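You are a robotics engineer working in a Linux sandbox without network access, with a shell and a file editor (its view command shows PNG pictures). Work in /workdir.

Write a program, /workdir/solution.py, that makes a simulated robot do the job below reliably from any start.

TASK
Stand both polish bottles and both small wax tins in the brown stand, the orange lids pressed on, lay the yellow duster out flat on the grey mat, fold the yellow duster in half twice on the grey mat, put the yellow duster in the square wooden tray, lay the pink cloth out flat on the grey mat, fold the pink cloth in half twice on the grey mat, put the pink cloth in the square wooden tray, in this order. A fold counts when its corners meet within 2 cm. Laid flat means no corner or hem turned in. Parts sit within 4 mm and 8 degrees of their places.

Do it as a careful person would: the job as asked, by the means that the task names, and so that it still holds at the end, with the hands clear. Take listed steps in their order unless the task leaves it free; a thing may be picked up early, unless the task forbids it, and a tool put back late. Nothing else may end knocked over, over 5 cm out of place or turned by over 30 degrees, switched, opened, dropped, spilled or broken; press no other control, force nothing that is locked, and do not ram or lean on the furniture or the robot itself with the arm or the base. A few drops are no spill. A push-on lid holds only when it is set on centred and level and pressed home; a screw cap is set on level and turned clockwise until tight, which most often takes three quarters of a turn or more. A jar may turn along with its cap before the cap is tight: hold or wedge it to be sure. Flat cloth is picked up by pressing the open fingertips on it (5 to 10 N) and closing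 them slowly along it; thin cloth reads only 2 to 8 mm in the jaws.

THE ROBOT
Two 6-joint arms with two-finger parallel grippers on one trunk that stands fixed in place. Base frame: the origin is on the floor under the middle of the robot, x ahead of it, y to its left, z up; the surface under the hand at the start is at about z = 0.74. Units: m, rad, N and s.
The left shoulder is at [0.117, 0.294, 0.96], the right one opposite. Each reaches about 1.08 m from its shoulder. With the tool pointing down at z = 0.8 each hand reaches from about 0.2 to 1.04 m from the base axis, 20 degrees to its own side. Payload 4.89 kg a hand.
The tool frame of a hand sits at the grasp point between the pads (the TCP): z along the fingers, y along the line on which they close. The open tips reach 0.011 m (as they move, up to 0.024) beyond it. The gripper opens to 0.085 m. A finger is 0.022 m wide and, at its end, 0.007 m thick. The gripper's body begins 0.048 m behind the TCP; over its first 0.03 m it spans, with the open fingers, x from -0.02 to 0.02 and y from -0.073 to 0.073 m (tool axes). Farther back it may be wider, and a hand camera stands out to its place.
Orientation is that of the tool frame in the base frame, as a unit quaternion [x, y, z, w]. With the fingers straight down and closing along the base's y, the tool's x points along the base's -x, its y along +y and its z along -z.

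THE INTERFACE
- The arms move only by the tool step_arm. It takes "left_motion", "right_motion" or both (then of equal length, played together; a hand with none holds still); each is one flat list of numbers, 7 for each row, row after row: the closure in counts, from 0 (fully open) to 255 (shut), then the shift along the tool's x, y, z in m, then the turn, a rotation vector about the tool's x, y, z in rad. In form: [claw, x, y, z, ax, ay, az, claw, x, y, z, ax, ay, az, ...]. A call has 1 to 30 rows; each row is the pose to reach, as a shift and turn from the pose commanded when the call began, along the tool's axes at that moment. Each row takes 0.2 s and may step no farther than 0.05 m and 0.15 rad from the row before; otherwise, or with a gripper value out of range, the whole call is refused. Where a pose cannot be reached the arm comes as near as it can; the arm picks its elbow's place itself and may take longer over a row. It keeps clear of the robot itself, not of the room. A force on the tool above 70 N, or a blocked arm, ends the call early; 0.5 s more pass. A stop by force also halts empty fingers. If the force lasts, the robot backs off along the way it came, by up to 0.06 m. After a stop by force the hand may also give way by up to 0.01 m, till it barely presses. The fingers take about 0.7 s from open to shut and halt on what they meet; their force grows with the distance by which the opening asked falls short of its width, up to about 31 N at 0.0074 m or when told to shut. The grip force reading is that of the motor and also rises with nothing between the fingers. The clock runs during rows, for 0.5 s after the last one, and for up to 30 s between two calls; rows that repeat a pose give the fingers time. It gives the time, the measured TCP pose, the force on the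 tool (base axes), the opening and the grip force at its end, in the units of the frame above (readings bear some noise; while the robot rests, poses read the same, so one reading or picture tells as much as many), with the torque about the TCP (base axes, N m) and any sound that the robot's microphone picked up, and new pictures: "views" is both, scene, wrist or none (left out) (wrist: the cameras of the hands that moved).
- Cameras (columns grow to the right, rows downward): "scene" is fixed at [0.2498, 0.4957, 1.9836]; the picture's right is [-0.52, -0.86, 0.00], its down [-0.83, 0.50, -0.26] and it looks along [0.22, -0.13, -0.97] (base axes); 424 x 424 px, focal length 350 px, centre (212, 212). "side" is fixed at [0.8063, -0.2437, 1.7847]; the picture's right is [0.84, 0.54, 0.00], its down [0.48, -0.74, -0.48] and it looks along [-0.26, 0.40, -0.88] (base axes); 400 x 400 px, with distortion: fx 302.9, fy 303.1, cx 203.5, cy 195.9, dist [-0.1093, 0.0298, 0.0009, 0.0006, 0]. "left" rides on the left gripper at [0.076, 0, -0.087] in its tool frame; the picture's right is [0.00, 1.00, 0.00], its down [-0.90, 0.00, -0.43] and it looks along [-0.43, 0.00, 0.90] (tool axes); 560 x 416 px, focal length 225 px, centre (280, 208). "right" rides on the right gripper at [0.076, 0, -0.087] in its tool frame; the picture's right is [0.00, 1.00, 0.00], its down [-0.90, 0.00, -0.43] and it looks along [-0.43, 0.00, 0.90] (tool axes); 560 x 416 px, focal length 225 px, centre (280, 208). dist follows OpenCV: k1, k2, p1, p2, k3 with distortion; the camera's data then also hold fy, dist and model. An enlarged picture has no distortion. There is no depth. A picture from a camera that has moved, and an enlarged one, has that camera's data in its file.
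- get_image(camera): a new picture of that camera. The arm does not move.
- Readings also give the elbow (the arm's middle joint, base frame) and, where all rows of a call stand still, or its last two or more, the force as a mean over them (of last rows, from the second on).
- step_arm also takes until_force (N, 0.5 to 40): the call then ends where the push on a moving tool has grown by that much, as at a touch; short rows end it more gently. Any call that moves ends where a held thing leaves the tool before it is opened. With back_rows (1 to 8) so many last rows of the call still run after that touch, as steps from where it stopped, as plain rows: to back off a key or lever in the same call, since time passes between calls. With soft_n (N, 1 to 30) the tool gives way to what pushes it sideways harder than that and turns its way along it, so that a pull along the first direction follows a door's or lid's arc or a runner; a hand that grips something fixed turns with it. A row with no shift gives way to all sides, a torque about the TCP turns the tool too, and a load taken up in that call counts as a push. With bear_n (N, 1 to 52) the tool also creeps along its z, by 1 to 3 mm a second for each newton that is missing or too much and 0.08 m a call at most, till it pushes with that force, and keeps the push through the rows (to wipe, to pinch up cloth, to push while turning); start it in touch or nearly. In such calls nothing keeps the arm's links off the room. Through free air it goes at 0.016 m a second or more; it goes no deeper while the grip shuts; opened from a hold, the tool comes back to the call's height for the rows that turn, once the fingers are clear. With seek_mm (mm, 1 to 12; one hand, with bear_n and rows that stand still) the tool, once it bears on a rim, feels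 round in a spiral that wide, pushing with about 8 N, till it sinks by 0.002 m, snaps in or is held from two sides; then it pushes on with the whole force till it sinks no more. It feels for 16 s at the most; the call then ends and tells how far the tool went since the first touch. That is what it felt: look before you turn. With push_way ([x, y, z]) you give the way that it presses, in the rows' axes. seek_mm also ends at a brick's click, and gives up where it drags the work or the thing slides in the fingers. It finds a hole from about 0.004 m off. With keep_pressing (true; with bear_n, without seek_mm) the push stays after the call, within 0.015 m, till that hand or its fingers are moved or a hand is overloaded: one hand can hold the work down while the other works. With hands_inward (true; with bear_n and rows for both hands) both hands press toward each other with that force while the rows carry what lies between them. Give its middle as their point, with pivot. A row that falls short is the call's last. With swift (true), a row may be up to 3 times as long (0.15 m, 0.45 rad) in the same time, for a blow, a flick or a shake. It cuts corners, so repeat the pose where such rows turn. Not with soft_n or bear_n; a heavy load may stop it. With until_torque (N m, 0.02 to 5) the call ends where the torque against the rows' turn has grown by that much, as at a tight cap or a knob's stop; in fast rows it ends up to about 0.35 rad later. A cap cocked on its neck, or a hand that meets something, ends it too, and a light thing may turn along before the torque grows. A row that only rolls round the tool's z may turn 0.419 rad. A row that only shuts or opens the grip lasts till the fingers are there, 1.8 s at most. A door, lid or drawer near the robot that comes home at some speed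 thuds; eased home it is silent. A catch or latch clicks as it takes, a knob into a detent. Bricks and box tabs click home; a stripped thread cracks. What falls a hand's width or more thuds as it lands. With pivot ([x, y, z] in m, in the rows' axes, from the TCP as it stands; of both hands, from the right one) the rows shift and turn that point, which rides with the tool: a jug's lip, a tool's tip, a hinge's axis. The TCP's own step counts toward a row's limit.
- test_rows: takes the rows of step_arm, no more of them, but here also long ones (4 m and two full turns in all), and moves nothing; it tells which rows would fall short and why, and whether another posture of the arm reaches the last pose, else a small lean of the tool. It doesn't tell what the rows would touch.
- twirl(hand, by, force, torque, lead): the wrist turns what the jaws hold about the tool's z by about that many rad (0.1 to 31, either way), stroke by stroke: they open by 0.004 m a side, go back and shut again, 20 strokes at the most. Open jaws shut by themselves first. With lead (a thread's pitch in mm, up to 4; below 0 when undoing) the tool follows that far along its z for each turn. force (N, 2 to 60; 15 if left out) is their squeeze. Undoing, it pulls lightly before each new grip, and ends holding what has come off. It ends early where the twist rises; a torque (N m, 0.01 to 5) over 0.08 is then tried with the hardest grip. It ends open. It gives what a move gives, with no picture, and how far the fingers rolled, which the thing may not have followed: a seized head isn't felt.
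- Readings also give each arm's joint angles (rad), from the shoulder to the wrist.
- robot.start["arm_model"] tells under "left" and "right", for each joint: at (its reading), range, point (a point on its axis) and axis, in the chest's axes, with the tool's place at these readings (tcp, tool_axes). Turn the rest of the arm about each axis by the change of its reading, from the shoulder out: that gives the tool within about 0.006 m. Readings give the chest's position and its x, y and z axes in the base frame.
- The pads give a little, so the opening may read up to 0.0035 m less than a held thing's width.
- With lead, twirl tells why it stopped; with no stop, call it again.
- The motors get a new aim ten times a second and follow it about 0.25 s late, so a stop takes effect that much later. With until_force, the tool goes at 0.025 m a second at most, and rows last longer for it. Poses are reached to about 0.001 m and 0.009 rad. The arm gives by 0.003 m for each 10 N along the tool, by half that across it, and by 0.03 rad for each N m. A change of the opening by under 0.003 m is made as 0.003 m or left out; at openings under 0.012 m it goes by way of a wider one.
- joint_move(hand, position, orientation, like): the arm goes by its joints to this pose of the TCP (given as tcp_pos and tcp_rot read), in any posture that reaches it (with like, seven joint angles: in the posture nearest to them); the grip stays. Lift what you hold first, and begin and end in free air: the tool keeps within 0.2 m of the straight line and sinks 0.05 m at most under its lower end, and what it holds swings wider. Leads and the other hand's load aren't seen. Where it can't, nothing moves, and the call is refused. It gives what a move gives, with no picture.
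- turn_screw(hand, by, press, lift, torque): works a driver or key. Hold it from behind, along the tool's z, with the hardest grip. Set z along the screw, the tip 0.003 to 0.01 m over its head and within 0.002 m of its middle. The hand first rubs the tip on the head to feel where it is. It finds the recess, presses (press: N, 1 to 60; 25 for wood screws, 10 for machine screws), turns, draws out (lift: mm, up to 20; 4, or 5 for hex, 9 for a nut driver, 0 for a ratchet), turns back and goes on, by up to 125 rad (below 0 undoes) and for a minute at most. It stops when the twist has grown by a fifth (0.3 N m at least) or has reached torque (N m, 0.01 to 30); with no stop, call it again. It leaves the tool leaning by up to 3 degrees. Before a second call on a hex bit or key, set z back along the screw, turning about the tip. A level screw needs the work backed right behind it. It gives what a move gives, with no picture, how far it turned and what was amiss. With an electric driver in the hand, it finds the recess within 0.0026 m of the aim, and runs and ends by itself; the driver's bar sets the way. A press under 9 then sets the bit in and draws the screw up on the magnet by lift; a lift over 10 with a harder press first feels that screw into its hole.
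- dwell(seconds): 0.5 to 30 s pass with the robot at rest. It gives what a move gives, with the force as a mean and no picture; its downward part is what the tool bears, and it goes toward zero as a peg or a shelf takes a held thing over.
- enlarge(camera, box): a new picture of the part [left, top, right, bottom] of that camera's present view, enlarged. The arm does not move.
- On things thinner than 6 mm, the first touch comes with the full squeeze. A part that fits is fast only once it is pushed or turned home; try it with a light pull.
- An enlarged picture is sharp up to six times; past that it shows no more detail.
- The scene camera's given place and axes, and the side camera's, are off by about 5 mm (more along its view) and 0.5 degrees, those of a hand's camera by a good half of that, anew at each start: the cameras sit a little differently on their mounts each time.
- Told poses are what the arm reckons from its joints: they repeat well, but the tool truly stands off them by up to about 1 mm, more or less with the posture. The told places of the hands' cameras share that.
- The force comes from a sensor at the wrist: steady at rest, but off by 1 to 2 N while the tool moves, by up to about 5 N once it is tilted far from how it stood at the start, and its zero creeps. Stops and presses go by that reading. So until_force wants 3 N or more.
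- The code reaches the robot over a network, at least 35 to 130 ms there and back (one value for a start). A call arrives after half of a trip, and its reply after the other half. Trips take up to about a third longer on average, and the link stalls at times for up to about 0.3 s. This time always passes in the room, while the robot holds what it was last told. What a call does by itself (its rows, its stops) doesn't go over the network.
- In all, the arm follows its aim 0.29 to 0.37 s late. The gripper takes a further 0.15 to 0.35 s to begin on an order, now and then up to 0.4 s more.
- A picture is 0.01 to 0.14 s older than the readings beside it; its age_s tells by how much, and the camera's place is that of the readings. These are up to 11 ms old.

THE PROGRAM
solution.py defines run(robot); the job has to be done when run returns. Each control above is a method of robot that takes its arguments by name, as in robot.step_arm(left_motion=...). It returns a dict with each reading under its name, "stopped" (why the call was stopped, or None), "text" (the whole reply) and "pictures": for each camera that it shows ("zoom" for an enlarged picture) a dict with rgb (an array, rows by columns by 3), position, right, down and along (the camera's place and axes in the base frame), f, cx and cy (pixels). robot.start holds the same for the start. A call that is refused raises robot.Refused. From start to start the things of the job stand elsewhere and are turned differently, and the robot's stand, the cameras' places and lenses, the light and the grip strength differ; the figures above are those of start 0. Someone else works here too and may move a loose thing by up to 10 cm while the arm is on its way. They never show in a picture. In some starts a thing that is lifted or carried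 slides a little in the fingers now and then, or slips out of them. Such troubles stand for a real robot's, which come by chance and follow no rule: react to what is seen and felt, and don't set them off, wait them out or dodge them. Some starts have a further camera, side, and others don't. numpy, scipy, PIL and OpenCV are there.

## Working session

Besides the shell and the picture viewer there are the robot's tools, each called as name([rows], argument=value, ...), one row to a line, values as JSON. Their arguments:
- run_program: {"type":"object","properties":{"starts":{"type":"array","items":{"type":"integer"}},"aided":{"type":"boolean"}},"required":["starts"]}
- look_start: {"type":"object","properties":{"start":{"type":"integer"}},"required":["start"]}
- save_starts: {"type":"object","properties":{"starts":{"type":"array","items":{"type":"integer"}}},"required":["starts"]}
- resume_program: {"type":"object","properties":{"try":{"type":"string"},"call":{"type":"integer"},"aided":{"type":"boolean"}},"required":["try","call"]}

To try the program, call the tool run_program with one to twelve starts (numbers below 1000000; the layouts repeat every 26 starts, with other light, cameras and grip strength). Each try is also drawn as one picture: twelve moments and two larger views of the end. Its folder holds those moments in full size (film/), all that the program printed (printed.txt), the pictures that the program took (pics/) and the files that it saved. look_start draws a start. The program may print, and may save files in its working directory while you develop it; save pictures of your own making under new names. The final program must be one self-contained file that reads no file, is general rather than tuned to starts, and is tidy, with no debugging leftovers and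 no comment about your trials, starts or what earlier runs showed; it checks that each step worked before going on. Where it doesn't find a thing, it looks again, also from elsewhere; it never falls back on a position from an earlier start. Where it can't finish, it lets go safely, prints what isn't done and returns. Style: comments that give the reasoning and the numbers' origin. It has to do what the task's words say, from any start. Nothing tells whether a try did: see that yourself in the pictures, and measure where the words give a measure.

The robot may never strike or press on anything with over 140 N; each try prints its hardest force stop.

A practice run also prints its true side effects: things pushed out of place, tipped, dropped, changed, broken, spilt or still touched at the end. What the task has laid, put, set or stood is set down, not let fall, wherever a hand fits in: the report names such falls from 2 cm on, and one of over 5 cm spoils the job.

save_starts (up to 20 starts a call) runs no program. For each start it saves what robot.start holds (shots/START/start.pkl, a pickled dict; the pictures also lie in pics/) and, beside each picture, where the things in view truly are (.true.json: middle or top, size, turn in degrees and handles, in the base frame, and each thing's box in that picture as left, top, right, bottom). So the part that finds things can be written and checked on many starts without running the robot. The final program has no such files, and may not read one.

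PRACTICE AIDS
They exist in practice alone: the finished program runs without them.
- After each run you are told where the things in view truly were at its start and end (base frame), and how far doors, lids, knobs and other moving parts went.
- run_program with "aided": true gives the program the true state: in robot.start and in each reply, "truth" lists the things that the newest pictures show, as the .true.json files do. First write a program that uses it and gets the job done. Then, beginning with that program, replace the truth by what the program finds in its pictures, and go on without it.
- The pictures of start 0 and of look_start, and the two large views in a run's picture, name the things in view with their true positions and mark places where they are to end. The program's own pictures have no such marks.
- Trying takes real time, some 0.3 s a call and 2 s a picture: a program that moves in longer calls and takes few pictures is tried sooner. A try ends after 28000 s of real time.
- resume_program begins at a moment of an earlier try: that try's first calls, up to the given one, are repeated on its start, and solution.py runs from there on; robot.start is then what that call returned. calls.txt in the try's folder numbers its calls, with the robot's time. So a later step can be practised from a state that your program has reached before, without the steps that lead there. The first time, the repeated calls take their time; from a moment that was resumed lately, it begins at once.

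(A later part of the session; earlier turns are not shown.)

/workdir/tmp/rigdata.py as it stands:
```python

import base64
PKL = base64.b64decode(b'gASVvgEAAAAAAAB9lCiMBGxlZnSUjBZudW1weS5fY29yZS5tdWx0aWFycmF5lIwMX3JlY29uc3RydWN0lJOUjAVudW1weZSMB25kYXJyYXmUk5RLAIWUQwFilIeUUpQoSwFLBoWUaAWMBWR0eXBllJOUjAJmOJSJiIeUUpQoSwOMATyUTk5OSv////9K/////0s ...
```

```bash
cd /workdir && sed -n 1,420p src/60_cloth*
```

```text
# ---------------------------------------------------------------------------------------------
# The tray
# ---------------------------------------------------------------------------------------------
TRAY_HALF = np.array([0.125, 0.1225])
TRAY_FLOOR, TRAY_RIM = TABLE_Z + 0.007, TABLE_Z + 0.035


class Tray:
    def __init__(self, rig):
        self.rig = rig
        self.middle, self.along = rig.mat + [0.18, -0.4], None      # where to look first
        self.level = TRAY_FLOOR     # on which the next cloth comes to lie

    def find(self):
        rig = self.rig
        for shift in ((0, 0), (0, 0), (-0.12, 0), (0, 0.15), (0, 0), (0, 0)):
            centre = self.middle + shift
            rig.travel({LEFT: rig.park(LEFT), RIGHT: rig.vantage(RIGHT, centre, 0.42, heading(RIGHT, centre))}, JAW, hold=2)
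            if self.seen_in(rig.look_at(RIGHT, centre, 0.24, TRAY_RIM), centre) and dist(self.middle, centre) < 0.05:
                return
        raise Trouble('the tray was not found')

    def seen_in(self, view, near):
        """Takes the tray's place from its wooden rim in a view of the right hand, if it shows."""
        red, blue, _ = view.chroma(self.rig.grey[RIGHT])
        grid = Grid(near, 0.26, 0.002)
        found = find_box(grid, grid.draw(view, (red > 0.04) * (blue < -0.17) * view.free(), TRAY_RIM), TRAY_HALF, 0.007)
        if found:
            self.middle, self.along = found
            self.rig.keep_clear_of('tray', self.middle, self.along, TRAY_HALF, TRAY_RIM)
        return bool(found)

    def holds(self, points, margin=0.0):
        """Whether all points lie within the tray's outer edge by the margin."""
        local = (np.asarray(points) - self.middle) @ np.array([self.along, across(self.along)]).T
        return bool(np.all(np.abs(local) < TRAY_HALF - margin))


# ---------------------------------------------------------------------------------------------
# One cloth, from its heap to the tray
# ---------------------------------------------------------------------------------------------
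HEAP, FLAT, STRIP, PACKET = range(4)
STAGES = ('not laid flat', 'not folded', 'folded only once', 'not in the tray')
INSET_GRIP = 0.014      # a finger is 22 mm wide, so this far from a corner it is wholly on the hem
TUCK = 0.046            # jaws this wide raise a sharp pleat; 8 mm less may miss, 8 mm more make a loop
class Spoiled(Exception): pass  # dev


def doubt(excess, scale):
    """1 while a measure keeps within its limit, falling off as it exceeds it."""
    return float(np.exp(-(max(excess, 0) / scale) ** 2))


def cleanness(scan, grip):
    """How likely the inner finger is to meet a single layer there, and the outer one bare ground."""
    def spots(runs):
        return np.array([grip.xy + s * grip.inward + t * across(grip.inward) for s in runs for t in (-0.009, 0, 0.009)])

    inner, outer = spots(np.linspace(-0.004, 0.024, 7)), spots((-0.024, -0.018))
    on_cloth = scan.grid.read(scan.mask, inner)
    if on_cloth.mean() < 0.6:
        return 0.0
    low = doubt(np.percentile(scan.grid.read(scan.height, inner)[on_cloth], 85) - 0.006, 0.008)
    return (0.15 + 0.85 * low) * (1 - 0.7 * scan.grid.read(scan.mask, outer).mean())


def rank_pairs(scan, hung_from):
    """Pairs of grips for two hands, as (worth, grip, grip, whether they span a whole hem).

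    Hung from two neighbouring corners the cloth falls flat. Hung from any fair length of one
    hem it shows the opposite hem with both its corners. Two tips at random only spread it a little.
    A hem lies lower than a fold; also, folds run toward the place that the cloth last hung from.
    """
    count = len(scan.outline)
    tips = {corner.index: corner for corner in scan.corners}
    spots = sorted(set(tips) | {i for i in range(0, count, 5) if all(abs(wrap(i - k, count)) > 7 for k in tips)})

    def grip_at(index, sense):
        """For a hem that runs on from here along the outline (sense 1) or against it."""
        if index not in tips:
            return edge_grip(scan.outline[index], scan.inward[index])
        arm = tips[index].arms[sense < 0]
        return edge_grip(tips[index].xy + INSET_GRIP / np.tan(min(tips[index].angle, np.pi / 2) / 2) * arm, sense * across(arm))

    grips = {(i, sense): grip_at(i, sense) for i in spots for sense in (1, -1)}
    clean = {key: cleanness(scan, grip) for key, grip in grips.items()}
    pairs = []
    for a, b in itertools.permutations(spots, 2):
        steps, span = (b - a) % count, dist(grips[a, 1].xy, grips[b, -1].xy)
        if not 0.09 < span < LONG or steps > count / 2:
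            continue
        along = unit(scan.outline[b] - scan.outline[a])
        bow = (scan.stretch(a, steps) - scan.outline[a]) @ across(along)
        low = doubt(np.mean(scan.stretch(a, steps, scan.rim) > 0.0065) - 0.2, 0.3)
        ray = (scan.outline[a] + scan.outline[b]) / 2 - hung_from
        if np.linalg.norm(ray) > 0.15 and unit(ray) @ across(along) < -0.55:
            low = max(low, 0.6)
        # An outward bulge hides a corner; an inward one may be just a pleat in the hem.
        one_hem = low * doubt(-bow.min() - 0.012, 0.018) * doubt(bow.max() - 0.015, 0.03)
        merits = [tips[i].merit if i in tips else 0 for i in (a, b)]
        both = merits[0] * merits[1]
        between = any(c.merit > 0.4 and 0 < (c.index - a) % count < steps for c in scan.corners)
        whole = both * max(one_hem, 0.0 if between else 0.55)
        part = (1 - both) * max(one_hem, 0.25 * (a in tips and b in tips)) * (span + 0.1 * sum(merits))
        single = clean[a, 1] * clean[b, -1]
        pairs.append((whole * single ** 0.5 + part * single ** 0.2, grips[a, 1], grips[b, -1], whole > 0.3))
    return pairs


class Cloth:
    def __init__(self, rig, hands, tray, fabric):
        self.rig, self.hands, self.tray, self.fabric = rig, hands, tray, fabric
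        self.place = rig.mat + [-0.03, 0.42]    # where to look first: the bench left of the mat
        # The place for the flat cloth, well inside the mat, that is nearest to both arms.
        self.site = np.clip([0.55, 0.0], rig.mat - MAT_HALF + LONG / 2 + 0.04, rig.mat + MAT_HALF - LONG / 2 - 0.04)
        self.hung_from = self.place
        self.hangs_by_one = 0       # in a row
        self.missed = []            # grips that have failed on the cloth as it lies now
        self.dragged, self.ironed = [], []      # the flaws treated since it was last laid down
        self.repairs, self.slid = 0, False      # since then
        self.hangs_in_vain = 0      # of a cloth that lay open already
        self.open_side = None       # of the folded cloth: the way from its middle to its free hems
        self.ridge_side = None      # the way from its middle to its last fold
        self.stage = HEAP
        self.count = 0; V['name'] = fabric.name; self.truth = None  # dev

    def run(self, rounds=60):
        """Each round looks at the cloth and takes it a stage on, or back to the start if it lies badly."""
        self.locate()
        for _ in range(rounds):
            if time.time() - _T0 > V['limit']: break  # dev
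            try:
                scan = self.scan()
                in_tray = self.tray.holds(scan.middle)
                V['peek'] = scan.area > 0.8 * SHORT * LONG or self.stage > HEAP  # dev
                if self.stage >= STRIP and self.is_packet(scan) and (in_tray or self.on_mat(scan.outline)):
                    if self.stage == PACKET and self.tray.holds(scan.outline):
                        return
                    self.stage = PACKET
                    self.stow(scan)
                elif self.stage >= FLAT and self.is_strip(scan):
                    self.stage = STRIP
                    self.fold_again(scan)
                elif self.is_flat(scan):
                    self.fold_once(scan)
                elif self.stage > HEAP and scan.area < 0.65 * SHORT * LONG:
                    self.stage = HEAP
                    self.unfold(scan)
                else:
                    self.stage = HEAP
                    self.flatten(scan)
            except Trouble as trouble:
                note('TROUBLE', trouble)  # dev
                self.hands.let_go(self.site)
        raise Trouble('the %s is %s' % (self.fabric.name, STAGES[self.stage]))

    # ----- seeing

    def locate(self):
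        """Finds the cloth in a wide view, trying further places if it is not where it was left."""
        rig = self.rig
        bench = Grid(rig.mat + BENCH.mean(axis=0), (BENCH[1] - BENCH[0]) / 2 + [0.05, 0], 0.004)
        for centre in (self.place, rig.mat, rig.mat + [-0.1, 0.35], rig.mat + [0.1, 0.3], rig.mat + [0, -0.35]):
            hand = self.watcher(centre)
            rig.travel({hand: rig.vantage(hand, centre, 0.55, heading(hand, centre))}, JAW, hold=1)
            view = rig.look(hand)
            colour = bench.draw(view, self.fabric.colour(*view.chroma(rig.grey[hand])) * view.free(), MAT_Z + 0.01)
            if (colour > 0.5).sum() * bench.cell ** 2 > 0.006:      # a tight heap covers twice that
                self.place = bench.points()[largest_patch(colour > 0.5)[0]].mean(axis=0)
                return
        raise Trouble('the %s was not found' % self.fabric.name)

    def watcher(self, xy):
        """The hand that looks at this place; the other one is sent out of the way."""
        hand, other = HANDS if xy[1] > self.rig.mat[1] - MAT_HALF[1] else HANDS[::-1]
        if dist(self.rig.pose(other)[:3], self.rig.park(other)[:3]) > 0.01:
            self.rig.travel({other: self.rig.park(other)}, JAW)
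        return hand

    def frame(self, hand):
        """The middle and half the size of a box round the cloth, from where the hand stands."""
        view, grid = self.rig.look(hand), Grid(self.place, 0.36, 0.003)
        colour = grid.draw(view, self.fabric.colour(*view.chroma(self.rig.grey[hand])) * view.free(), MAT_Z + 0.005)
        outline = grid.xy(largest_patch((colour > 0.5) & self.rig.on_bench(grid.points(), 0.05))[1])
        return (outline.max(axis=0) + outline.min(axis=0)) / 2, np.ptp(outline, axis=0) / 2 + 0.025

    def views(self, hand):
        """Four views, a quarter of their height apart, give the heights to about a millimetre."""
        rig, views, half = self.rig, [], None
        for _ in range(3):
            rig.travel({hand: rig.vantage(hand, self.place, 0.5, 0.0, (0, min(0, rig.corner[1] - 0.3 - self.place[1]) - 0.07))}, JAW, hold=2)
            centre, half = self.frame(hand)
            moved, self.place = dist(centre, self.place), centre
            if moved < 0.07:
                break
        height = np.clip(3.3 * half.max(), 0.36, 0.5)
        aside = min(0, rig.corner[1] - 0.3 - self.place[1])     # room for the arm by the wall
        for k, (dx, dy) in enumerate(0.14 * height * np.array([(0, -1), (-1, 0), (0, 1), (0.85, 0)])):
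            goal = rig.vantage(hand, self.place, height, 0.0, (dx, dy + aside))
            if rig.clearance({hand: goal}) > 0.005:
                if k or dist(goal[:3], rig.pose(hand)[:3]) > 0.03:
                    rig.travel({hand: goal}, JAW, hold=2)
                views.append(rig.look_at(hand, self.place, half + 0.01))
        if len(views) < 2:
            raise Trouble('no two views are to be had')
        return views, half

    def scan(self):
        for _ in range(3):
            with suppress(Trouble):
                hand = self.watcher(self.place)
                views, half = self.views(hand)
                floor = TRAY_FLOOR if self.tray.holds(self.place) else MAT_Z
                scan = Scan(views, self.rig.grey[hand], self.fabric, self.place, half + 0.025, floor)
                # Cut off by the frame, it has been moved between the views.
                if np.all(np.abs(scan.outline - self.place) < half - 0.004) and scan.area > 0.006:
                    self.place = scan.middle
                    self.record(scan, hand)  # dev
                    return scan
                note('  badscan', half, np.abs(scan.outline - self.place).max(axis=0), scan.area)  # dev
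            self.locate()
        raise Trouble('the %s could not be made out' % self.fabric.name)

    def record(self, scan, hand):  # dev
        rig = self.rig  # dev
        self.truth = t = next((t for t in rig.truth or [] if t['name'] == self.fabric.name), None)  # dev
        self.count += 1  # dev
        pickle.dump(dict(views=[v.picture for v in scan.views], mount=rig.mount[hand], grey=rig.grey[hand], centre=scan.grid.origin + np.array(scan.grid.size) / 2000, half=np.array(scan.grid.size) / 2000, truth=t, name=self.fabric.name, mat=rig.mat, hung=self.hung_from, stage=self.stage, open_side=self.open_side, ridge_side=self.ridge_side, floor=TRAY_FLOOR if self.tray.holds(self.place) else MAT_Z), open('scan_%s%02d.pkl' % (self.fabric.name[0], self.count), 'wb'))  # dev
        self.errors = None  # dev
        if t:  # dev
            c = np.array(t['own_corners']); d = np.linalg.norm(c[:, None] - c, axis=2)  # dev
            self.errors = (min(max(d[0, 1], d[2, 3]), max(d[1, 2], d[0, 3])), d.max())  # dev
        note('scan', self.fabric.name[0], self.count, rig.state['time'], round(time.time() - _T0), 'area %.4f' % scan.area, t and 'open %.2f e1 %.0f e2 %.0f' % (t['lies_open'], self.errors[0] * 1000, self.errors[1] * 1000), [round(c.merit, 2) for c in scan.corners], t and t['own_corners'])  # dev
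        self.show(scan)  # dev

    def show(self, scan, plan=None):  # dev
        cv2.imwrite('scan_%s%02d.png' % (self.fabric.name[0], self.count), scan.picture(self.truth, [(g.xy, g.inward * max(g.gap, 0.01) / 2) for g in (plan.grips.values() if plan else ())]))  # dev

    # ----- spreading

    def line(self, pull, length, drag, site=None):
        """Where to let the cloth hang so that it comes to lie on the site. The whole way stays
        over the mat, so that a cloth that slips out falls neither off the bench nor on the stand."""
        run = length + drag
        slack = np.maximum(MAT_HALF - [0.05, 0.04] - run / 2 * np.abs(pull), 0)
        middle = (self.site if site is None else site) - (drag + BLADE) / 2 * pull
        return np.clip(middle, self.rig.mat - slack, self.rig.mat + slack) - run / 2 * pull

    def hang(self, scan, plan):
        self.show(scan, plan)  # dev
        self.missed += [grip.xy for grip in plan.grips.values()]
        self.hands.pinch(plan)
        self.missed, self.dragged, self.ironed, self.repairs, self.slid = [], [], [], 0, False
        self.hands.go(plan.up, 0.035)
        if len(plan.grips) == 2 and plan.widening() > 0.01:
            self.hands.stretch(plan)
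        self.hands.lay_down(plan)
        self.hung_from = np.mean([path[-1][:2] for path in plan.down.values()], axis=0)
        hung = np.mean([path[0][2] for path in plan.down.values()]) - plan.floor - 0.025
        self.place = self.hung_from - (hung / 2 - 0.015) * plan.pull

    def fresh(self, grip):
        """A factor against grips that have just failed, with some chance in it."""
        return 0.35 ** sum(dist(grip.xy, xy) < 0.018 for xy in self.missed) * np.exp(0.1 * self.hands.chance.normal())

    def hangs_by_two(self, grips, length, width, drags, hem=False):
        """The longer the drag, the surer is the lowest hem to unroll; drags come longest first."""
        for order, k, drag in itertools.product((grips, grips[::-1]), range(4), drags):
            pull = way(k * np.pi / 2)
            for handicap, plan in self.hands.hangs(dict(zip(HANDS, order)), length, width, self.line(pull, length, drag),
                                                   pull, drag, hem=hem):
                yield handicap + 8 * (drags[0] - drag), plan

    def spread(self, scan):
        """Hangs the cloth from the most promising pair of places, or else from one, and lays it down."""
        on_mat = np.all(np.abs(scan.middle - self.rig.mat) < MAT_HALF)
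        pairs = [(worth * self.fresh(a) * self.fresh(b), a, b, whole)
                 for worth, a, b, whole in (rank_pairs(scan, self.hung_from) if on_mat else ())]
        tried = []
        for worth, a, b, whole in sorted(pairs, key=lambda pair: -pair[0]):
            if worth < 0.11 / (1 + self.hangs_by_one) or len(tried) > 7:
                break
            if any(dist(a.xy, c.xy) + dist(b.xy, d.xy) < 0.03 for c, d in tried):
                continue
            tried.append((a, b))
            span = dist(a.xy, b.xy)
            taut = whole and span > SHORT - 2 * INSET_GRIP - 0.012
            width = span if taut else min(span + (0.2 if whole else 0.08), LONG - 2 * INSET_GRIP)
            # Laid down with its other face up, the cloth has the held hem turned over. That is
            # worth it only now and then, to bring a stubborn fold from below to the top.
            lead = (a.inward + b.inward) * (1 if self.hangs_in_vain % 3 == 2 else -1)
            plan = self.hands.easiest(
                (handicap + 1.5 * (not plan.leads(lead)), plan)
                for handicap, plan in self.hangs_by_two((a, b), LONG - BLADE if whole else 0.33, width, (0.10, 0.05), True))
            if plan:
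                note('PAIR', round(worth, 2), whole, round(span, 2), plan.pull.round(), 'flip' if plan.leads(a.inward + b.inward) else 'plain', round(dist(plan.down[LEFT][0][:2], plan.down[LEFT][-1][:2]), 2))  # dev
                self.hang(scan, plan)
                self.hangs_by_one = 0
                return
        if tried and dist(scan.middle, self.site) > 0.05 and not self.slid:
            self.slid = True
            note('NUDGE', (self.site - scan.middle).round(3))  # dev
            if self.slide(scan, self.site - scan.middle):
                return
        self.spread_by_one(scan, self.single_grips(scan))

    def single_grips(self, scan):
        """Tips of the outline, best first: hung from a corner the cloth shows the opposite one.
        The tip farthest from where it last hung is a corner. Pinches from above come last."""
        options = []
        for corner in scan.corners:
            grip = edge_grip(corner.xy, unit(corner.arms[0] + corner.arms[1]), BLADE + 0.006)
            far = dist(corner.xy, self.hung_from)
            options.append(((0.2 + corner.merit) * (0.3 + cleanness(scan, grip)) * (0.1 + far) ** 2 * self.fresh(grip), grip))
        tips = [grip for _, grip in sorted(options, key=lambda option: -option[0])]
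        spot = scan.middle + 0.012 * self.hands.chance.normal(size=2)
        if tips and len(self.missed) < 2:
            spot = tips[0].xy + 0.03 * unit(scan.middle - tips[0].xy)
        from_above = [Grip(spot, way(k * np.pi / 4), 0.05, 9) for k in range(4)]
        # A tight heap only slides away from a finger at its edge.
        tight = scan.area < 0.25 * SHORT * LONG
        return from_above + tips if (len(self.missed) % 3 < 2) == tight else tips + from_above

    def spread_by_one(self, scan, grips):
        """One hand draws the cloth across the mat, best from right to left: that leaves its lowest
        corner lying bare where both hands can reach it."""
        for grip in grips:
            plan = self.hands.easiest(
                (handicap + 0.4 * (pull[1] < 0) + 1.5 * plan.leads(grip.inward) * (grip.gap < 0.05), plan)
                for hand in HANDS for pull in (way(np.pi / 2), way(-np.pi / 2))
                for handicap, plan in self.hands.hangs({hand: grip}, 0.39, 0, self.line(pull, 0.39, 0.03), pull, 0.03, hem=True))
            if plan:
                note('ONE', list(plan.starts), plan.pull.round(), grip.gap, round(plan.turn, 1), plan.leads(grip.inward))  # dev
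                self.hang(scan, plan)
                self.hangs_by_one += 1
                return
        raise Trouble('no grip on the %s is within reach' % self.fabric.name)

    # ----- making it quite flat

    def on_mat(self, points, margin=0.0):
        return bool(np.all(np.abs(points - self.rig.mat) < MAT_HALF - margin))

    def is_flat(self, scan):
        return scan.area > 0.95 * SHORT * LONG and not Sheet(scan).flaws(self.ironed)

    def flatten(self, scan):
        """A crease outlasts hanging, so a cloth that is open but for its rim is mended where it lies.
        From above, a part turned under looks much like one turned over: each gets both cures."""
        sheet = Sheet(scan)
        if all(flaw.among(self.ironed) for flaw in sheet.flaws(self.ironed)):
            sheet = Sheet(scan, self.ironed)
        flaws = sheet.flaws(self.ironed)
        note('  flaws', round(sheet.beyond, 3), [(round(f.depth, 3), round(np.degrees(bearing(-f.inward)))) for f in flaws])  # dev
        if scan.area > 0.76 * SHORT * LONG and sheet.beyond < 0.015 and flaws and flaws[0].depth < 0.085:
            self.repairs += 1
            if self.repairs < 8 and (self.draw_out(scan, flaws) or self.iron(sheet, flaws)):
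                return
            self.hangs_in_vain += 1
        self.spread(scan)

    def slide(self, scan, shift):
        """Slides the cloth by shift, with the fingers just behind its leading edge. False if out of reach."""
        ahead = (scan.outline - scan.middle) @ unit(shift)
        off_line = np.abs((scan.outline - scan.middle) @ across(unit(shift)))
        spot = scan.middle + (ahead[off_line < 0.02].max() - 0.05) * unit(shift)
        plan = self.hands.easiest(option for k in range(4)
                                  for option in self.hands.slides(Grip(spot, way(k * np.pi / 4), 0.03, 4), shift))
        if plan:
            self.show(scan, plan)  # dev
            self.hands.drag(plan)
            self.place, self.hung_from = self.place + shift, self.hung_from + shift
        return bool(plan)

    def draw_out(self, scan, flaws):
        """Slides the cloth away from its flaws: what is turned under stays behind and unrolls,
        at half the pace of the cloth."""
        open_flaws = [flaw for flaw in flaws if not flaw.among(self.dragged)]
        best = (0.008, None)
        for angle, run in itertools.product(np.arange(16) * np.pi / 8, (0.05, 0.07, 0.09, 0.12)):
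            shift = run * way(angle)
            gain = sum(np.clip(shift @ flaw.inward / 2 - 0.008, 0, flaw.depth + 0.008) * (way(angle) @ flaw.inward)
                       for flaw in open_flaws)
            gain -= 0.3 * sum(np.clip(-shift @ flaw.inward / 2, 0, flaw.depth) for flaw in flaws)
            gain -= 0.04 * dist(scan.middle + shift, self.site) + 0.006 * (not self.on_mat(scan.outline + shift, 0.005))
            if gain > best[0] and self.on_mat(scan.outline[(scan.inward @ shift) < -0.3 * run] + shift, -0.012):
                best = (gain, shift)
        if best[1] is None:
            return False
        note('DRAG', best[1].round(3), round(best[0], 3))  # dev
        self.dragged += [flaw for flaw in open_flaws if best[1] @ flaw.inward > 0.03]
        return self.slide(scan, best[1])

    def iron(self, sheet, flaws):
        """Lays back each flap from above; the pinning finger comes down 24 mm inside its free edge."""
        done = []
        for flaw in [flaw for flaw in flaws if not flaw.among(self.ironed)][:5]:
            pin, gap = flaw.depth + np.clip(flaw.depth, 0.018, 0.04) + 0.024, 0.013
            grip = Grip(sheet.clip(flaw.xy + (pin - gap / 2) * flaw.inward, 0.016), flaw.inward, gap, 5, tilt=0.08)
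            plan = self.hands.easiest(self.hands.slides(grip, -(min(pin, JAW - 0.002) - gap) / 2 * flaw.inward))
            if plan:
                note('IRON', round(flaw.depth, 3), round(np.degrees(bearing(-flaw.inward))), list(plan.starts))  # dev
                self.marks = getattr(self, 'marks', []) + list(plan.grips.values())  # dev
                self.hands.iron(plan)
                done.append(flaw)
        self.show(sheet.scan, Plan(dict(enumerate(getattr(self, 'marks', []))), 0, 0, 0, 0)); self.marks = []  # dev
        self.ironed += done
        return bool(done)

    def bring_near(self, scan):
        """Slides the cloth to the site, well on the mat and within reach of both hands."""
        note('NUDGE', (self.site - scan.middle).round(3))  # dev
        if dist(scan.middle, self.site) < 0.015 or not self.slide(scan, self.site - scan.middle):
            self.spread(scan)

    # ----- folding

    def side(self, scan, outward):
```

```bash
cd /workdir && sed -n 420,545p src/60_cloth*; cat src/90_run.py; cat exp/lab*.py 2>/dev/null | head -60; ls exp; cat tmp/mkd.py
```

```text
    def side(self, scan, outward):
        """The index of the side that faces this way."""
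        return int(np.argmin([hem.inward @ outward for hem in scan.hems]))

    def is_strip(self, scan):
        if self.errors: return 0.038 < scan.area < 0.053 and self.errors[0] < 0.023 and self.errors[1] > 0.25 and self.on_mat(scan.outline)  # dev
        return 0.038 < scan.area < 0.053 and self.on_mat(scan.outline)

    def is_packet(self, scan):
        if self.errors: return 0.017 < scan.area < 0.028 and self.errors[1] < 0.03  # dev
        return 0.017 < scan.area < 0.028

    def fold_once(self, scan):
        """Both hands pinch up the middle line, so that the halves hang level, and lay them down.

        The half that leads comes to lie below. A corner of it that curls up would be turned under.
        """
        drags = (0.11, 0.08)
        coin = self.hands.chance.choice([0, 0.5], 2)  # dev

        def options():
            for k, hem in enumerate(scan.hems):
                sides = scan.hems[k - 1], scan.hems[(k + 1) % 4]
                grips = [Grip(side.at(side.length / 2) + INSET_GRIP * side.inward, side.along, TUCK, pleat=True) for side in sides]
                curl = max(scan.peak(end, 0.03) for end in hem.ends)
                curl += coin[k % 2] / 25  # dev
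                length = (sides[0].length + sides[1].length) / 4 - 0.018
                for handicap, plan in self.hangs_by_two(grips, length, dist(grips[0].xy, grips[1].xy), drags):
                    if plan.leads(-hem.inward):
                        yield handicap + 25 * curl, plan

        plan = self.on_mat(scan.outline, 0.004) and self.hands.easiest(options())
        if not plan or (dist(scan.middle, self.site) > 0.06 and max(np.hypot(*q[4:]) for q in plan.starts.values()) > 0.25):
            return self.bring_near(scan)
        self.stage = FLAT
        note('FOLD1', round(dist(plan.down[LEFT][0][:2], plan.down[LEFT][-1][:2]), 3), 'span', round(dist(plan.grips[LEFT].xy, plan.grips[RIGHT].xy), 3), plan.pull.round(2), round(plan.turn, 2), [q[4:].round(2) for q in plan.starts.values()])  # dev
        if self.truth: self.bottom = list(np.argsort(np.array(self.truth['own_corners'])[:, :2] @ way(bearing(plan.pull) - plan.turn))[2:])  # dev
        self.hang(scan, plan)
        self.open_side = -plan.pull

    def fold_again(self, scan):
        """One hand pinches up the middle of the first fold, the only place that holds both layers.

        The halves of the strip fall together, and are laid down near the right arm.
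        """
        closed = scan.hems[self.side(scan, -self.open_side)]
        inset, gap, length, drag = 0.016, TUCK, 0.16, 0.11
        inset = float(self.hands.chance.choice([0.014, 0.02]))  # dev
        gap = float(self.hands.chance.choice([0.036, 0.046, 0.046]))  # dev
        grip = Grip(closed.at(closed.length / 2) + inset * closed.inward, closed.along, gap, pleat=gap > 0.04)
        site = np.clip([0.55, -0.05], self.rig.mat - MAT_HALF + 0.13, self.rig.mat + MAT_HALF - 0.13)

        def options():
            for hand, pull in itertools.product(HANDS, way(np.arange(4) * np.pi / 2).T):
                aside = way(bearing(closed.inward) + wrap(bearing(pull) - bearing(closed.along), np.pi))
                line = self.line(pull, length, drag, site - 0.04 * aside)
                for handicap, plan in self.hands.hangs({hand: grip}, length, 0, line, pull, drag):
                    # The right hand has to reach the second fold, which ends up under this hand.
                    reach = dist(plan.down[hand][-1][:2] + 0.06 * aside, SHOULDER[RIGHT][:2])
                    if abs(plan.turn) <= np.pi / 2:
                        yield handicap + 5 * max(0, reach - 0.87), plan

        plan = self.hands.easiest(options())
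        if not plan:
            raise Trouble('no second fold is within reach')
        note('FOLD2', inset, gap, drag, plan.pull.round(2), round(plan.turn, 2), list(plan.starts), [q[4:].round(2) for q in plan.starts.values()])  # dev
        self.hang(scan, plan)
        # Hanging from one end of the second fold, the cloth droops by 20 degrees or so.
        aside = way(bearing(closed.inward) + plan.turn)
        self.ridge_side, self.open_side = unit(plan.pull + 0.4 * aside), unit(0.4 * aside - plan.pull)
        self.place = self.hung_from - 0.08 * plan.pull + 0.04 * aside

    def stow(self, scan):
        """The right hand takes the second fold by its middle, which holds all four layers and
        lets them hang square, and lays the cloth in the tray."""
        rig, tray = self.rig, self.tray
        tray.find()
        ridge = scan.hems[self.side(scan, self.ridge_side)]
        grip = Grip(ridge.at(ridge.length / 2) + 0.013 * ridge.inward, ridge.inward, 0.042)
        length = ((scan.outline - ridge.middle) @ ridge.inward).max() - 0.015
        # The hems come down 15 mm inside one wall, and the open fingers end 8 mm short of the other.
        start, end = -0.100, 0.080
        rig.boxes.pop('tray')
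        try:
            plan = self.hands.easiest(
                option for pull in way(bearing(tray.along) + np.arange(4) * np.pi / 2).T
                for option in self.hands.hangs({RIGHT: grip}, length, 0, tray.middle + start * pull, pull,
                                               end - start - length, tray.level, np.array([tray.middle[0], grip.xy[1]])))
            if not plan:
                raise Trouble('the way to the tray is out of reach')
            note('STOW', plan.pull.round(2), round(plan.turn, 2), 'flip' if way(bearing(grip.inward) + plan.turn) @ plan.pull > 0 else 'plain', round(length, 3), plan.starts[RIGHT][4:].round(2), within_reach(RIGHT, plan.down[RIGHT], TIPS)[[0, -1], 4:].round(2).tolist())  # dev
            self.show(scan, plan)  # dev
            self.hands.pinch(plan)
            self.hands.go(plan.up, 0.03)
            # Someone may have moved the tray meanwhile.
            before = tray.middle
            view = rig.look(RIGHT)
            pickle.dump((view.picture, rig.mount[RIGHT], rig.grey[RIGHT], tray.middle, tray.along, [t for t in rig.truth or [] if 'tray' in t['name']]), open('over_%s%02d.pkl' % (self.fabric.name[0], self.count), 'wb'))  # dev
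            if tray.seen_in(view, before) and dist(tray.middle, before) > 0.02:
                note('TRAYMOVED', tray.middle - before)  # dev
                plan.down[RIGHT] = shifted(plan.down[RIGHT], tray.middle - before)
                self.hands.go({RIGHT: shifted(self.hands.tips(RIGHT), tray.middle - before)})
            self.hands.lay_down(plan)
        finally:
            rig.keep_clear_of('tray', tray.middle, tray.along, TRAY_HALF, TRAY_RIM)
        self.ridge_side, self.open_side = plan.pull, -plan.pull
        self.place = self.hung_from = tray.middle

    def unfold(self, scan):
        """Takes the cloth by its free hems, where a pinch catches one layer alone."""
        free = scan.hems[self.side(scan, self.open_side)]
        grips = [edge_grip(free.at(run), free.inward, BLADE + 0.004) for run in (0.02, free.length - 0.02)]
        note('UNFOLD', round(free.length, 3))  # dev
        if self.tray.holds(scan.middle): raise Spoiled  # dev
        plan = free.length > 0.25 and self.hands.easiest(
            (handicap + 1.5 * plan.leads(free.inward), plan)
            for handicap, plan in self.hangs_by_two(grips, LONG - BLADE, dist(grips[0].xy, grips[1].xy), (0.10, 0.05), True))
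        if plan:
            self.hang(scan, plan)
        else:
            self.spread_by_one(scan, sorted(grips, key=lambda grip: scan.peak(grip.xy, 0.02)) + self.single_grips(scan))


def run(robot):
    rig = Rig(robot)
    hands = Hands(rig)
    V.update(limit=V.get('limit', 4500))  # dev
    hands.chance = np.random.default_rng(int(robot.start['pictures']['scene']['position'][0] * 1e5))  # dev
    try:
        rig.survey()
        pickle.dump((rig.mount, rig.grey, rig.mat), open('rig.pkl', 'wb'))  # dev
        tray = Tray(rig)
        tray.find()
        parts = Parts(rig, tray)
        try:
            parts.run()
        except Trouble as trouble:
            print('Not done:', trouble)
            note('PARTSFAILED', trouble)  # dev
        note('parts done', rig.state['time'], time.time() - _T0)  # dev
        along = way(np.pi / 2) if parts.along is None else parts.along
        rig.keep_clear_of('stand', parts.stand, along, STAND_HALF, SEAT[LID] + LID.height)
        rig.keep_clear_of('bottles', parts.stand - 0.07 * along, along, (0.05, 0.02), SEAT[BOTTLE] + BOTTLE.height)
        for fabric in (YELLOW, PINK):
            note('CLOTH', fabric.name)  # dev
            with suppress(Spoiled):  # dev
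                Cloth(rig, hands, tray, fabric).run()
                note('DONE')  # dev
            tray.level = TRAY_FLOOR + 0.014
    except Trouble as trouble:
        print('Not done:', trouble)
        note('FAILED', trouble)  # dev
    note('end', rig.state['time'], time.time() - _T0)  # dev


class Lab:
    """Experiments from a resumed state, with one hand watching from the side."""
    def __init__(self, robot, pkl, fabric, place):
        self.rig = rig = Rig(robot)
        rig.mount, rig.grey, rig.mat = pickle.loads(pkl)
        rig.corner = rig.mat + WALLS
        for h in HANDS: rig.opening[h] = min(JAW, rig.gap(h))
        st = rig.mat + [-0.015, -0.411]
        rig.keep_clear_of('stand', st, way(np.pi / 2), STAND_HALF, SEAT[LID] + LID.height)
        rig.keep_clear_of('bottles', st + [0, -0.07], way(np.pi / 2), (0.05, 0.02), SEAT[BOTTLE] + BOTTLE.height)
        self.hands = Hands(rig); self.tray = Tray(rig); self.tray.along = way(np.pi / 2)
        self.c = Cloth(rig, self.hands, self.tray, fabric); self.c.place = np.array(place)
        self.n = 0; self.eye = None

    def watch(self, hand, xy, d, far=0.2):
        self.eye, self.at = hand, np.r_[xy, MAT_Z + 0.02]
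        psi = heading(hand, xy - far * d)
        q = pose(xy - far * d, 0.80, psi + wrap(bearing(d) - psi), 0.35 * d)
        try:
            self.rig.travel({hand: q}, JAW, floor=0.86)
        except Trouble as e:
            note('no watch', e)

    def snap(self, tag, half=0.07, at=None):
        rig, h = self.rig, self.eye
        if h is None: return
        axes = rig.axes(h)
        local = ((self.at if at is None else at) - rig.state[h + '_tcp_pos'] - axes @ CAMERA_AT) @ (axes @ CAMERA_AXES.T)
        u, v = 225 * local[:2] / local[2] + [280, 208]; r = 225 * half / local[2]
        box = [max(u - r, 0), max(v - 0.74 * r, 0), min(u + r, 559), min(v + 0.74 * r, 415)]
        im = rig.look(h, box).rgb[::-1, ::-1, ::-1].copy()
        t = next((t for t in rig.truth or [] if t['name'] == self.c.fabric.name), None)
        cv2.putText(im, tag, (5, 20), 0, 0.7, (255, 255, 255), 2)
        cv2.imwrite('snap_%02d.png' % self.n, im); self.n += 1
        c = t and np.array(t['own_corners'])
        note('snap', tag, rig.state['time'], [(round(rig.gap(x), 4), self.hands.tips(x)[:3].round(4), rig.force(x)) for x in HANDS if x != h][0], t and ((c - c[0] * [1, 1, 0] - [0, 0, MAT_Z]) * 1000).round().astype(int).tolist())

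    def pinch(self, hand, grip, yaw, force=6, snaps=True):
        rig, hands = self.rig, self.hands
        q = pose(grip.xy, MAT_Z, yaw, grip.tilt * grip.inward)
        rig.travel({hand: within_reach(hand, raised(q, 0.06), TIPS)}, grip.gap, floor=0.86)
        hands.go({hand: raised(q, 0.035)})
        hands.press({hand: q}, force)
        if snaps: self.snap('pressed')
        shares = np.linspace(0, 1, int(grip.gap / 0.004) + 1)[1:]
        base = rig.pose(hand)
        for part in np.array_split(shares, 2 if snaps else 1):
            rig.move({hand: [np.r_[shifted(at_height(base, rig.pose(hand)[2]), t * (grip.held - grip.xy)), (1 - t) * grip.gap] for t in part]}, bear_n=force)
            if snaps: self.snap('closing')
        hands.go({hand: [raised(hands.tips(hand), z) for z in (0.004, 0.008, 0.012, 0.025)]})
        self.snap('lifted')

    def release(self, hand, pull, gap=0.014, back=0.045):
        rig, hands = self.rig, self.hands
        self.snap('laid')
        rig.move({hand: raised(rig.pose(hand), 0.004)}, gap, despite_loss=True)
        self.snap('opened')
        q = rig.pose(hand)
base.py
c1.py
c2.py
c3.py
d1.py
d2.py
d3.py
d4.py
e1.py
e2.py
e3.py
e4.py
e5.py
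e6.py
e7.py
lab.py
q.py
s1.py
s2.py
s3.py
"""mkd.py run_dir exp/x.py : builds solution.py from src + lab + rig data + x"""
import sys,subprocess,pickle,base64
raw=open(f'runs/{sys.argv[1]}/rig.pkl','rb').read()
open('tmp/rigdata.py','w').write('\nimport base64\nPKL = base64.b64decode(%r)\n'%base64.b64encode(raw))
subprocess.run(['./build.sh','exp/lab.py','tmp/rigdata.py',sys.argv[2]])
```

```bash
cd /workdir && cat src/00_head.py src/30_rig.py
```

```text
"""Polish stand and cloth folding for a two-armed robot.

The job: stand two bottles and two tins in the stand and press the lids on; then, for each of two
cloths, lay it flat on the mat, fold it twice and put it in the tray.

Everything is measured with the hand cameras, which are first calibrated on the mat's grain. Each
step is a loop of look, act and look again, so a slip or a moved thing only costs another round.
Lengths are in m, angles in rad, forces in N, all in the base frame unless said otherwise.
"""
import itertools
import pickle  # dev
import re
import time  # dev
from contextlib import suppress
from dataclasses import dataclass
from functools import cached_property

import cv2
import numpy as np
from scipy.optimize import least_squares
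from scipy.spatial.transform import Rotation

np.set_printoptions(precision=4, suppress=True, linewidth=200)  # dev
_LOG = open('log.txt', 'w')  # dev
_T0 = time.time()  # dev
def note(*a): _LOG.write(' '.join(str(x) for x in a) + '\n'); _LOG.flush()  # dev

LEFT, RIGHT = 'left', 'right'
HANDS = (LEFT, RIGHT)
SIDE = {LEFT: 1, RIGHT: -1}

# The bench, which stands square to the robot. Its place is found anew at each start.
TABLE_Z = 0.740
MAT_Z = TABLE_Z + 0.002
MAT_HALF = np.array([0.275, 0.25])
BENCH = np.array([[-0.305, -0.585], [0.325, 0.585]])    # its corners, from the middle of the mat
WALLS = BENCH[1] + 0.01             # the back wall and the left wall

JAW = 0.085                         # full opening


class Trouble(Exception):
    """A move or a step did not go as planned; the caller looks again and decides."""


def unit(v):
    return np.asarray(v, float) / (np.linalg.norm(v) + 1e-12)


def way(angle):
    """The level unit vector at this angle from the x axis."""
    return np.array([np.cos(angle), np.sin(angle)])


def bearing(v):
    return np.arctan2(v[1], v[0])


def across(v):
    """v turned a quarter turn to the left."""
    return np.array([-v[1], v[0]])


def wrap(angle, period=2 * np.pi):
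    return (angle + period / 2) % period - period / 2


def dist(a, b):
    return float(np.linalg.norm(np.asarray(a) - np.asarray(b)))


# ---------------------------------------------------------------------------------------------
# The robot: moves, looks and what it has learnt about its cameras and the bench
# ---------------------------------------------------------------------------------------------
TRAVEL_Z = 0.93     # the fingertips clear the bottles in the stand (0.84) by 6 cm


class Rig:
    def __init__(self, robot):
        self.robot = robot
        self.state = robot.start
        self.opening = {hand: JAW for hand in HANDS}
        self.mount = {hand: np.zeros(6) for hand in HANDS}
        self.grey = {}      # the mat's colour as each hand's camera sees it
        self.pressed = False
        self.snaps = 0
        self.mat = None
        self.corner = np.array([np.inf, np.inf])    # where the two walls meet
        self.boxes = {}     # things to keep clear of, each as its lowest and its highest corner

    # ----- readings

    def axes(self, hand):
        return Rotation.from_quat(self.state[hand + '_tcp_rot']).as_matrix()

    def pose(self, hand):
        axes, place = self.axes(hand), np.array(self.state[hand + '_tcp_pos'])
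        lean = unit(axes[:2, 2]) * np.arccos(np.clip(-axes[2, 2], -1, 1))
        level = Rotation.from_rotvec([-lean[1], lean[0], 0]).apply(axes[:, 0])
        # The last joint's reading settles which whole turn the yaw is in.
        rough = heading(hand, place) + SIDE[hand] * self.state[hand + '_joint angles'][6]
        return pose(place, place[2], rough + wrap(bearing(-level) - rough), lean)

    def gap(self, hand):
        return self.state[hand + '_finger_gap']

    def force(self, hand):
        return np.array(self.state.get(hand + '_mean force', self.state[hand + '_wrist_force']))

    def on_bench(self, xy, margin=0.0):
        return np.all((BENCH[0] - margin < xy - self.mat) & (xy - self.mat < BENCH[1] + margin), axis=-1)

    # ----- moving

    def clearance(self, paths, resting=None):
        """The least room to walls, bench and other arm along dense paths; below 0 if out of reach.
        A hand with no path stays where it is, or at its resting pose if one is given."""
        poses = {**(resting or {hand: self.pose(hand) for hand in HANDS}), **paths}
        arms = {hand: Posture(hand, poses[hand]) for hand in HANDS}
        if not all(arms[hand].in_reach().all() for hand in paths):
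            return -1.0
        return min([arms[LEFT].gap_to(arms[RIGHT]).min()]
                   + [arms[hand].room(self.corner, self.boxes.values()).min() for hand in paths])

    def move(self, paths, gap=None, step=0.045, hold=0, despite_loss=False, **options):
        """Takes each hand through its waypoints and returns why it stopped, if asked to stop.

        A waypoint is a pose, or a pose with the opening as a seventh number. gap is an opening to
        go to on the way to the first waypoint, hold a number of rows to stand still at the end.
        With despite_loss the move goes on to its end even if a held thing leaves the fingers.
        """
        full = {}
        for hand, path in paths.items():
            full[hand] = [np.r_[self.pose(hand), self.opening[hand]]]
            for q in np.atleast_2d(path) if np.ndim(path[0]) == 0 else path:
                opening = q[6] if len(q) > 6 else full[hand][-1][6] if gap is None else gap
                full[hand].append(np.r_[q[:6], opening])
            full[hand] += full[hand][-1:] * hold
        rows = blend(full, step)
        while len(next(iter(rows.values()))):
            ends = {hand: rows[hand][:30][-1] for hand in rows}
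            shift = max(dist(self.pose(hand)[:3], ends[hand][:3]) for hand in rows)
            motions = {hand + '_motion': self._rows(hand, rows[hand][:30]) for hand in rows}
            try:
                self.state = self.robot.step_arm(**motions, **options)
            except self.robot.Refused as refusal:
                raise Trouble(str(refusal)) from refusal
            ex = [l for l in self.state['text'].split('\n') if not l.startswith(('time', 'left_', 'right_', 'chest', 'left joints', 'right joints', 'pictures')) and 'changed by as much' not in l]  # dev
            if ex: note('  !!', self.state['time'], ex)  # dev
            self.opening.update({hand: ends[hand][6] for hand in rows})
            self.snaps += any('snap' in line for line in self.state['text'].split('\n') if 'heard' in line)
            stopped = self.state['stopped']
            if stopped and 'as much as was asked' in stopped:
                return stopped
            lost = stopped and despite_loss and re.search(r'row (\d+).*left the tool', stopped)
            if stopped and not lost:
                raise Trouble(stopped)
            # A press leaves the hand's aim up to 2 cm under its place, so the next lift ends low.
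            limit = 0.03 if self.pressed else 0.012
            self.pressed = 'bear_n' in options or (self.pressed and shift < 0.01)
            if not (self.pressed or lost) and any(dist(self.pose(hand)[:3], ends[hand][:3]) > limit for hand in rows):
                raise Trouble('a hand fell short of its pose')
            done = int(lost[1]) - 1 if lost else 30
            rows = blend({hand: [np.r_[self.pose(hand), self.opening[hand]], *rows[hand][done:]] for hand in rows}, 0.049)
        return None

    def _rows(self, hand, poses):
        """Poses as step_arm rows: shifts and turns from the present pose, in the tool's axes."""
        axes = self.axes(hand)
        shift = (poses[:, :3] - self.state[hand + '_tcp_pos']) @ axes
        turn = Rotation.from_matrix(axes.T @ frames(poses)).as_rotvec()
        closure = np.clip(255 * (1 - poses[:, 6] / JAW), 0, 255)
        return np.column_stack([closure, shift, turn]).ravel().tolist()

    def set_gap(self, hands, gap, **options):
        return self.move({hand: self.pose(hand) for hand in hands}, gap, **options)

    def withdraw(self, hands, by):
        """Takes empty hands straight up. Leaving a pressed thing can be told as its loss, which is no matter."""
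        self.move({hand: within_reach(hand, [raised(self.pose(hand), z) for z in (by / 2, by)]) for hand in hands},
                  despite_loss=True)

    def keep_clear_of(self, name, middle, along, half, top):
        """Notes a box on the bench, with 15 mm to spare for the open fingers."""
        extent = np.abs(along) * half[0] + np.abs(across(along)) * half[1] + 0.015
        self.boxes[name] = (np.r_[middle - extent, 0], np.r_[middle + extent, top + 0.015])

    @staticmethod
    def route(starts, goals, floor):
        """Dense paths to the goals that rise to floor first and come down from it last."""
        paths = {}
        for hand, goal in goals.items():
            here = starts[hand]
            far = dist(here[:2], goal[:2]) > 0.02 or abs(here[3] - goal[3]) > 0.2
            low = floor if far else 0
            paths[hand] = [here, at_height(here, max(here[2], low)), at_height(goal, max(goal[2], low)), goal]
        dense = blend(paths)
        moving = np.any([np.abs(np.diff(np.vstack([paths[hand][0], dense[hand]]), axis=0)).max(axis=1) > 1e-6
                         for hand in goals], axis=0)
        moving[-1] = True
        return {hand: within_reach(hand, dense[hand][moving]) for hand in goals}

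    def travel(self, goals, gap=None, floor=TRAVEL_Z, hold=0):
        """Free moves to the goals: together if there is room, else in turn, higher up or by way of the parks."""
        def orders(aims):
            singly = [{hand: aims[hand]} for hand in aims]
            return [[aims], singly, singly[::-1]][:2 * len(aims) - 1]

        self.get_clear()
        best = (-0.015, None)       # the balls stand out from the true arm by more than that
        detours = [[]] + orders({hand: self.park(hand) for hand in HANDS})
        if len(goals) == 2:
            # The hands turn while they are still well apart.
            apart = 0.13 * unit(goals[LEFT][:2] - goals[RIGHT][:2])
            wide = {hand: within_reach(hand, shifted(raised(goals[hand], 0.05), SIDE[hand] * apart)) for hand in HANDS}
            detours += [detour + order for detour in detours[:2] for order in orders(wide)]
        for detour, height, order in itertools.product(detours, (floor, 1.02), orders(goals)):
            here, legs, room = {hand: self.pose(hand) for hand in HANDS}, [], np.inf
            for aims in detour + order:
                legs.append(self.route(here, aims, height))
                room = min(room, self.clearance(legs[-1], here))
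                here.update({hand: path[-1] for hand, path in legs[-1].items()})
            best = max(best, (room, legs), key=lambda option: option[0])
            if room > 0.005:
                break
        if best[1] is None:
            raise Trouble('there is no clear way for the hands')
        if best[0] < 0.005 or len(best[1]) > 1: note('  travel', round(best[0], 3), len(best[1]))  # dev
        for paths in best[1]:
            self.move(paths, gap, 0.049, hold)

    def get_clear(self):
        """Steps out of a tight spot, from which no free move would pass the test."""
        for _ in range(4):
            here = {hand: self.pose(hand) for hand in HANDS}
            if not -1 < self.clearance(here) < 0.003:
                return
            steps = [{**here, hand: within_reach(hand, shifted(raised(here[hand], 0.02), 0.03 * way(k * np.pi / 4)))}
                     for hand in HANDS for k in range(8)]
            note('  getclear', self.clearance(here))  # dev
            self.move(max(steps, key=self.clearance))

    def park(self, hand):
        """A pose high up at the hand's own side of the mat, out of the other's way."""
        xy = np.array([0.5, 0.42 * SIDE[hand]]) if self.mat is None else np.array(
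            [min(self.mat[0] - 0.05, 0.62), self.mat[1] + (0.36 if hand == LEFT else -0.45)])
        return within_reach(hand, pose(xy, 1.05, heading(hand, xy)))

    # ----- looking

    def look(self, hand, box=None):
        """A picture from a hand's camera, enlarged to the pixel box if one is given."""
        if box is None:
            reply = self.robot.get_image(camera=hand)
        else:
            reply = self.robot.enlarge(camera=hand, box=[int(round(n)) for n in box])
        self.truth = reply.get('truth')  # dev
        return View(reply['pictures'][hand if box is None else 'zoom'], self.mount[hand])

    def look_at(self, hand, centre, half, z=MAT_Z):
        """An enlarged picture of the box round centre, from where the hand stands."""
        axes = self.axes(hand)
        camera = axes @ CAMERA_AXES.T
        local = np.array([[*(centre + half * np.array(signs)), z] for signs in itertools.product((-1, 1), repeat=2)])
        local = (local - self.state[hand + '_tcp_pos'] - axes @ CAMERA_AT) @ camera
        if hand not in self.robot.start.setdefault('pictures', {}): self.robot.start['pictures'][hand] = self.look(hand).picture  # dev
        told = self.robot.start['pictures'][hand]
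        pixels = told['f'] * local[:, :2] / np.maximum(local[:, 2:], 0.02) + [told['cx'], told['cy']]
        size = np.array(told['rgb'].shape[1::-1])
        low = np.clip(pixels.min(axis=0), 0, size - 60)
        return self.look(hand, [*low, *np.clip(pixels.max(axis=0), low + 60, size)])

    def vantage(self, hand, centre, height, yaw=0.0, offset=(0, 0)):
        """The pose that puts the camera this high over centre, which it sees above the fingers.
        Near a wall the hand keeps off and looks on from the side."""
        q = pose(centre, MAT_Z + height - 0.087, yaw)
        for _ in range(4):
            axes = frames(q)[0]
            sight = axes @ CLEAR_SIGHT
            camera = np.r_[centre + np.asarray(offset), MAT_Z] + sight * height / sight[2]
            goal = np.r_[camera - axes @ CAMERA_AT, q[3:]]
            reached = within_reach(hand, goal)
            q = np.r_[goal[:4], (goal[4:] + reached[4:]) / 2]
        for _ in range(4):
            arm = Posture(hand, reached)
            room = (self.corner - arm.centres[0, :, :2] - arm.RADII[:, None]).min(axis=0)
            reached[:2] -= np.clip(0.02 - room, 0, 0.1)
        return within_reach(hand, reached)

    # ----- getting to know the place

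    def survey(self):
        """Finds the mat, calibrates both hand cameras on it and takes its grey as their white."""
        start = self.robot.start['pictures']
        views = [View(start[name], self.mount.get(name)) for name in ('scene', *HANDS) if name in start]
        self.mat = find_mat(views)
        for hand in HANDS:
            if self.mat is None:
                self.travel({hand: raised(self.pose(hand), 0.12)}, JAW, hold=1)
                views.append(self.look(hand))
                self.mat = find_mat(views)
        if self.mat is None:
            raise Trouble('the mat was not found')
        self.corner = self.mat + WALLS
        for hand in HANDS:
            self.travel({h: self.park(h) for h in HANDS if h != hand})
            views = self.calibrate(hand)
            if hand == LEFT:
                self.travel({LEFT: self.vantage(LEFT, self.mat - [0.05, 0], 0.5)}, hold=1)
                closer = find_mat([self.look(LEFT)] + views)
                if closer is not None and dist(closer, self.mat) < 0.04:
                    self.mat, self.corner = closer, closer + WALLS

    def calibrate(self, hand):
        # The part of the mat nearest to the arm, but not so near that the arm is cramped.
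        spot = np.clip(SHOULDER[hand][:2] + [0.5, 0], self.mat - MAT_HALF + 0.13, self.mat + MAT_HALF - 0.13)
        psi = heading(hand, spot)
        # Turns reveal the camera's offset, shifts its roll and height, two heights its tilt.
        stations = [(0.30, -1.2, (0, 0)), (0.20, -0.5, (0, 0.03)), (0.20, 0.5, (0, -0.03)),
                    (0.30, 1.2, (0, 0)), (0.32, 0, (-0.05, 0.07)), (0.32, 0, (-0.05, -0.07))]
        pictures = []
        for _ in range(2):
            for height, turn, offset in stations:
                goal = self.vantage(hand, spot, height, psi + turn, offset)
                if self.clearance({hand: goal}) > 0.01:
                    self.travel({hand: goal}, JAW, floor=0.85, hold=2)
                    pictures.append(self.look(hand).picture)
            fit = fit_mount(pictures, self.mat)
            if fit is not None and fit[1] < 0.0006:
                self.mount[hand] = fit[0]
                break
            spot = spot + 0.05 * unit(self.mat - spot)
        pickle.dump((pictures, self.mat), open('cal_%s.pkl' % hand, 'wb'))  # dev
        views = [View(p, self.mount[hand]) for p in pictures]
        patch = Grid(spot, 0.06, 0.004)
        self.grey[hand] = np.median([patch.draw(v, v.rgb, MAT_Z) for v in views], axis=(0, 1, 2))
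        return views
```

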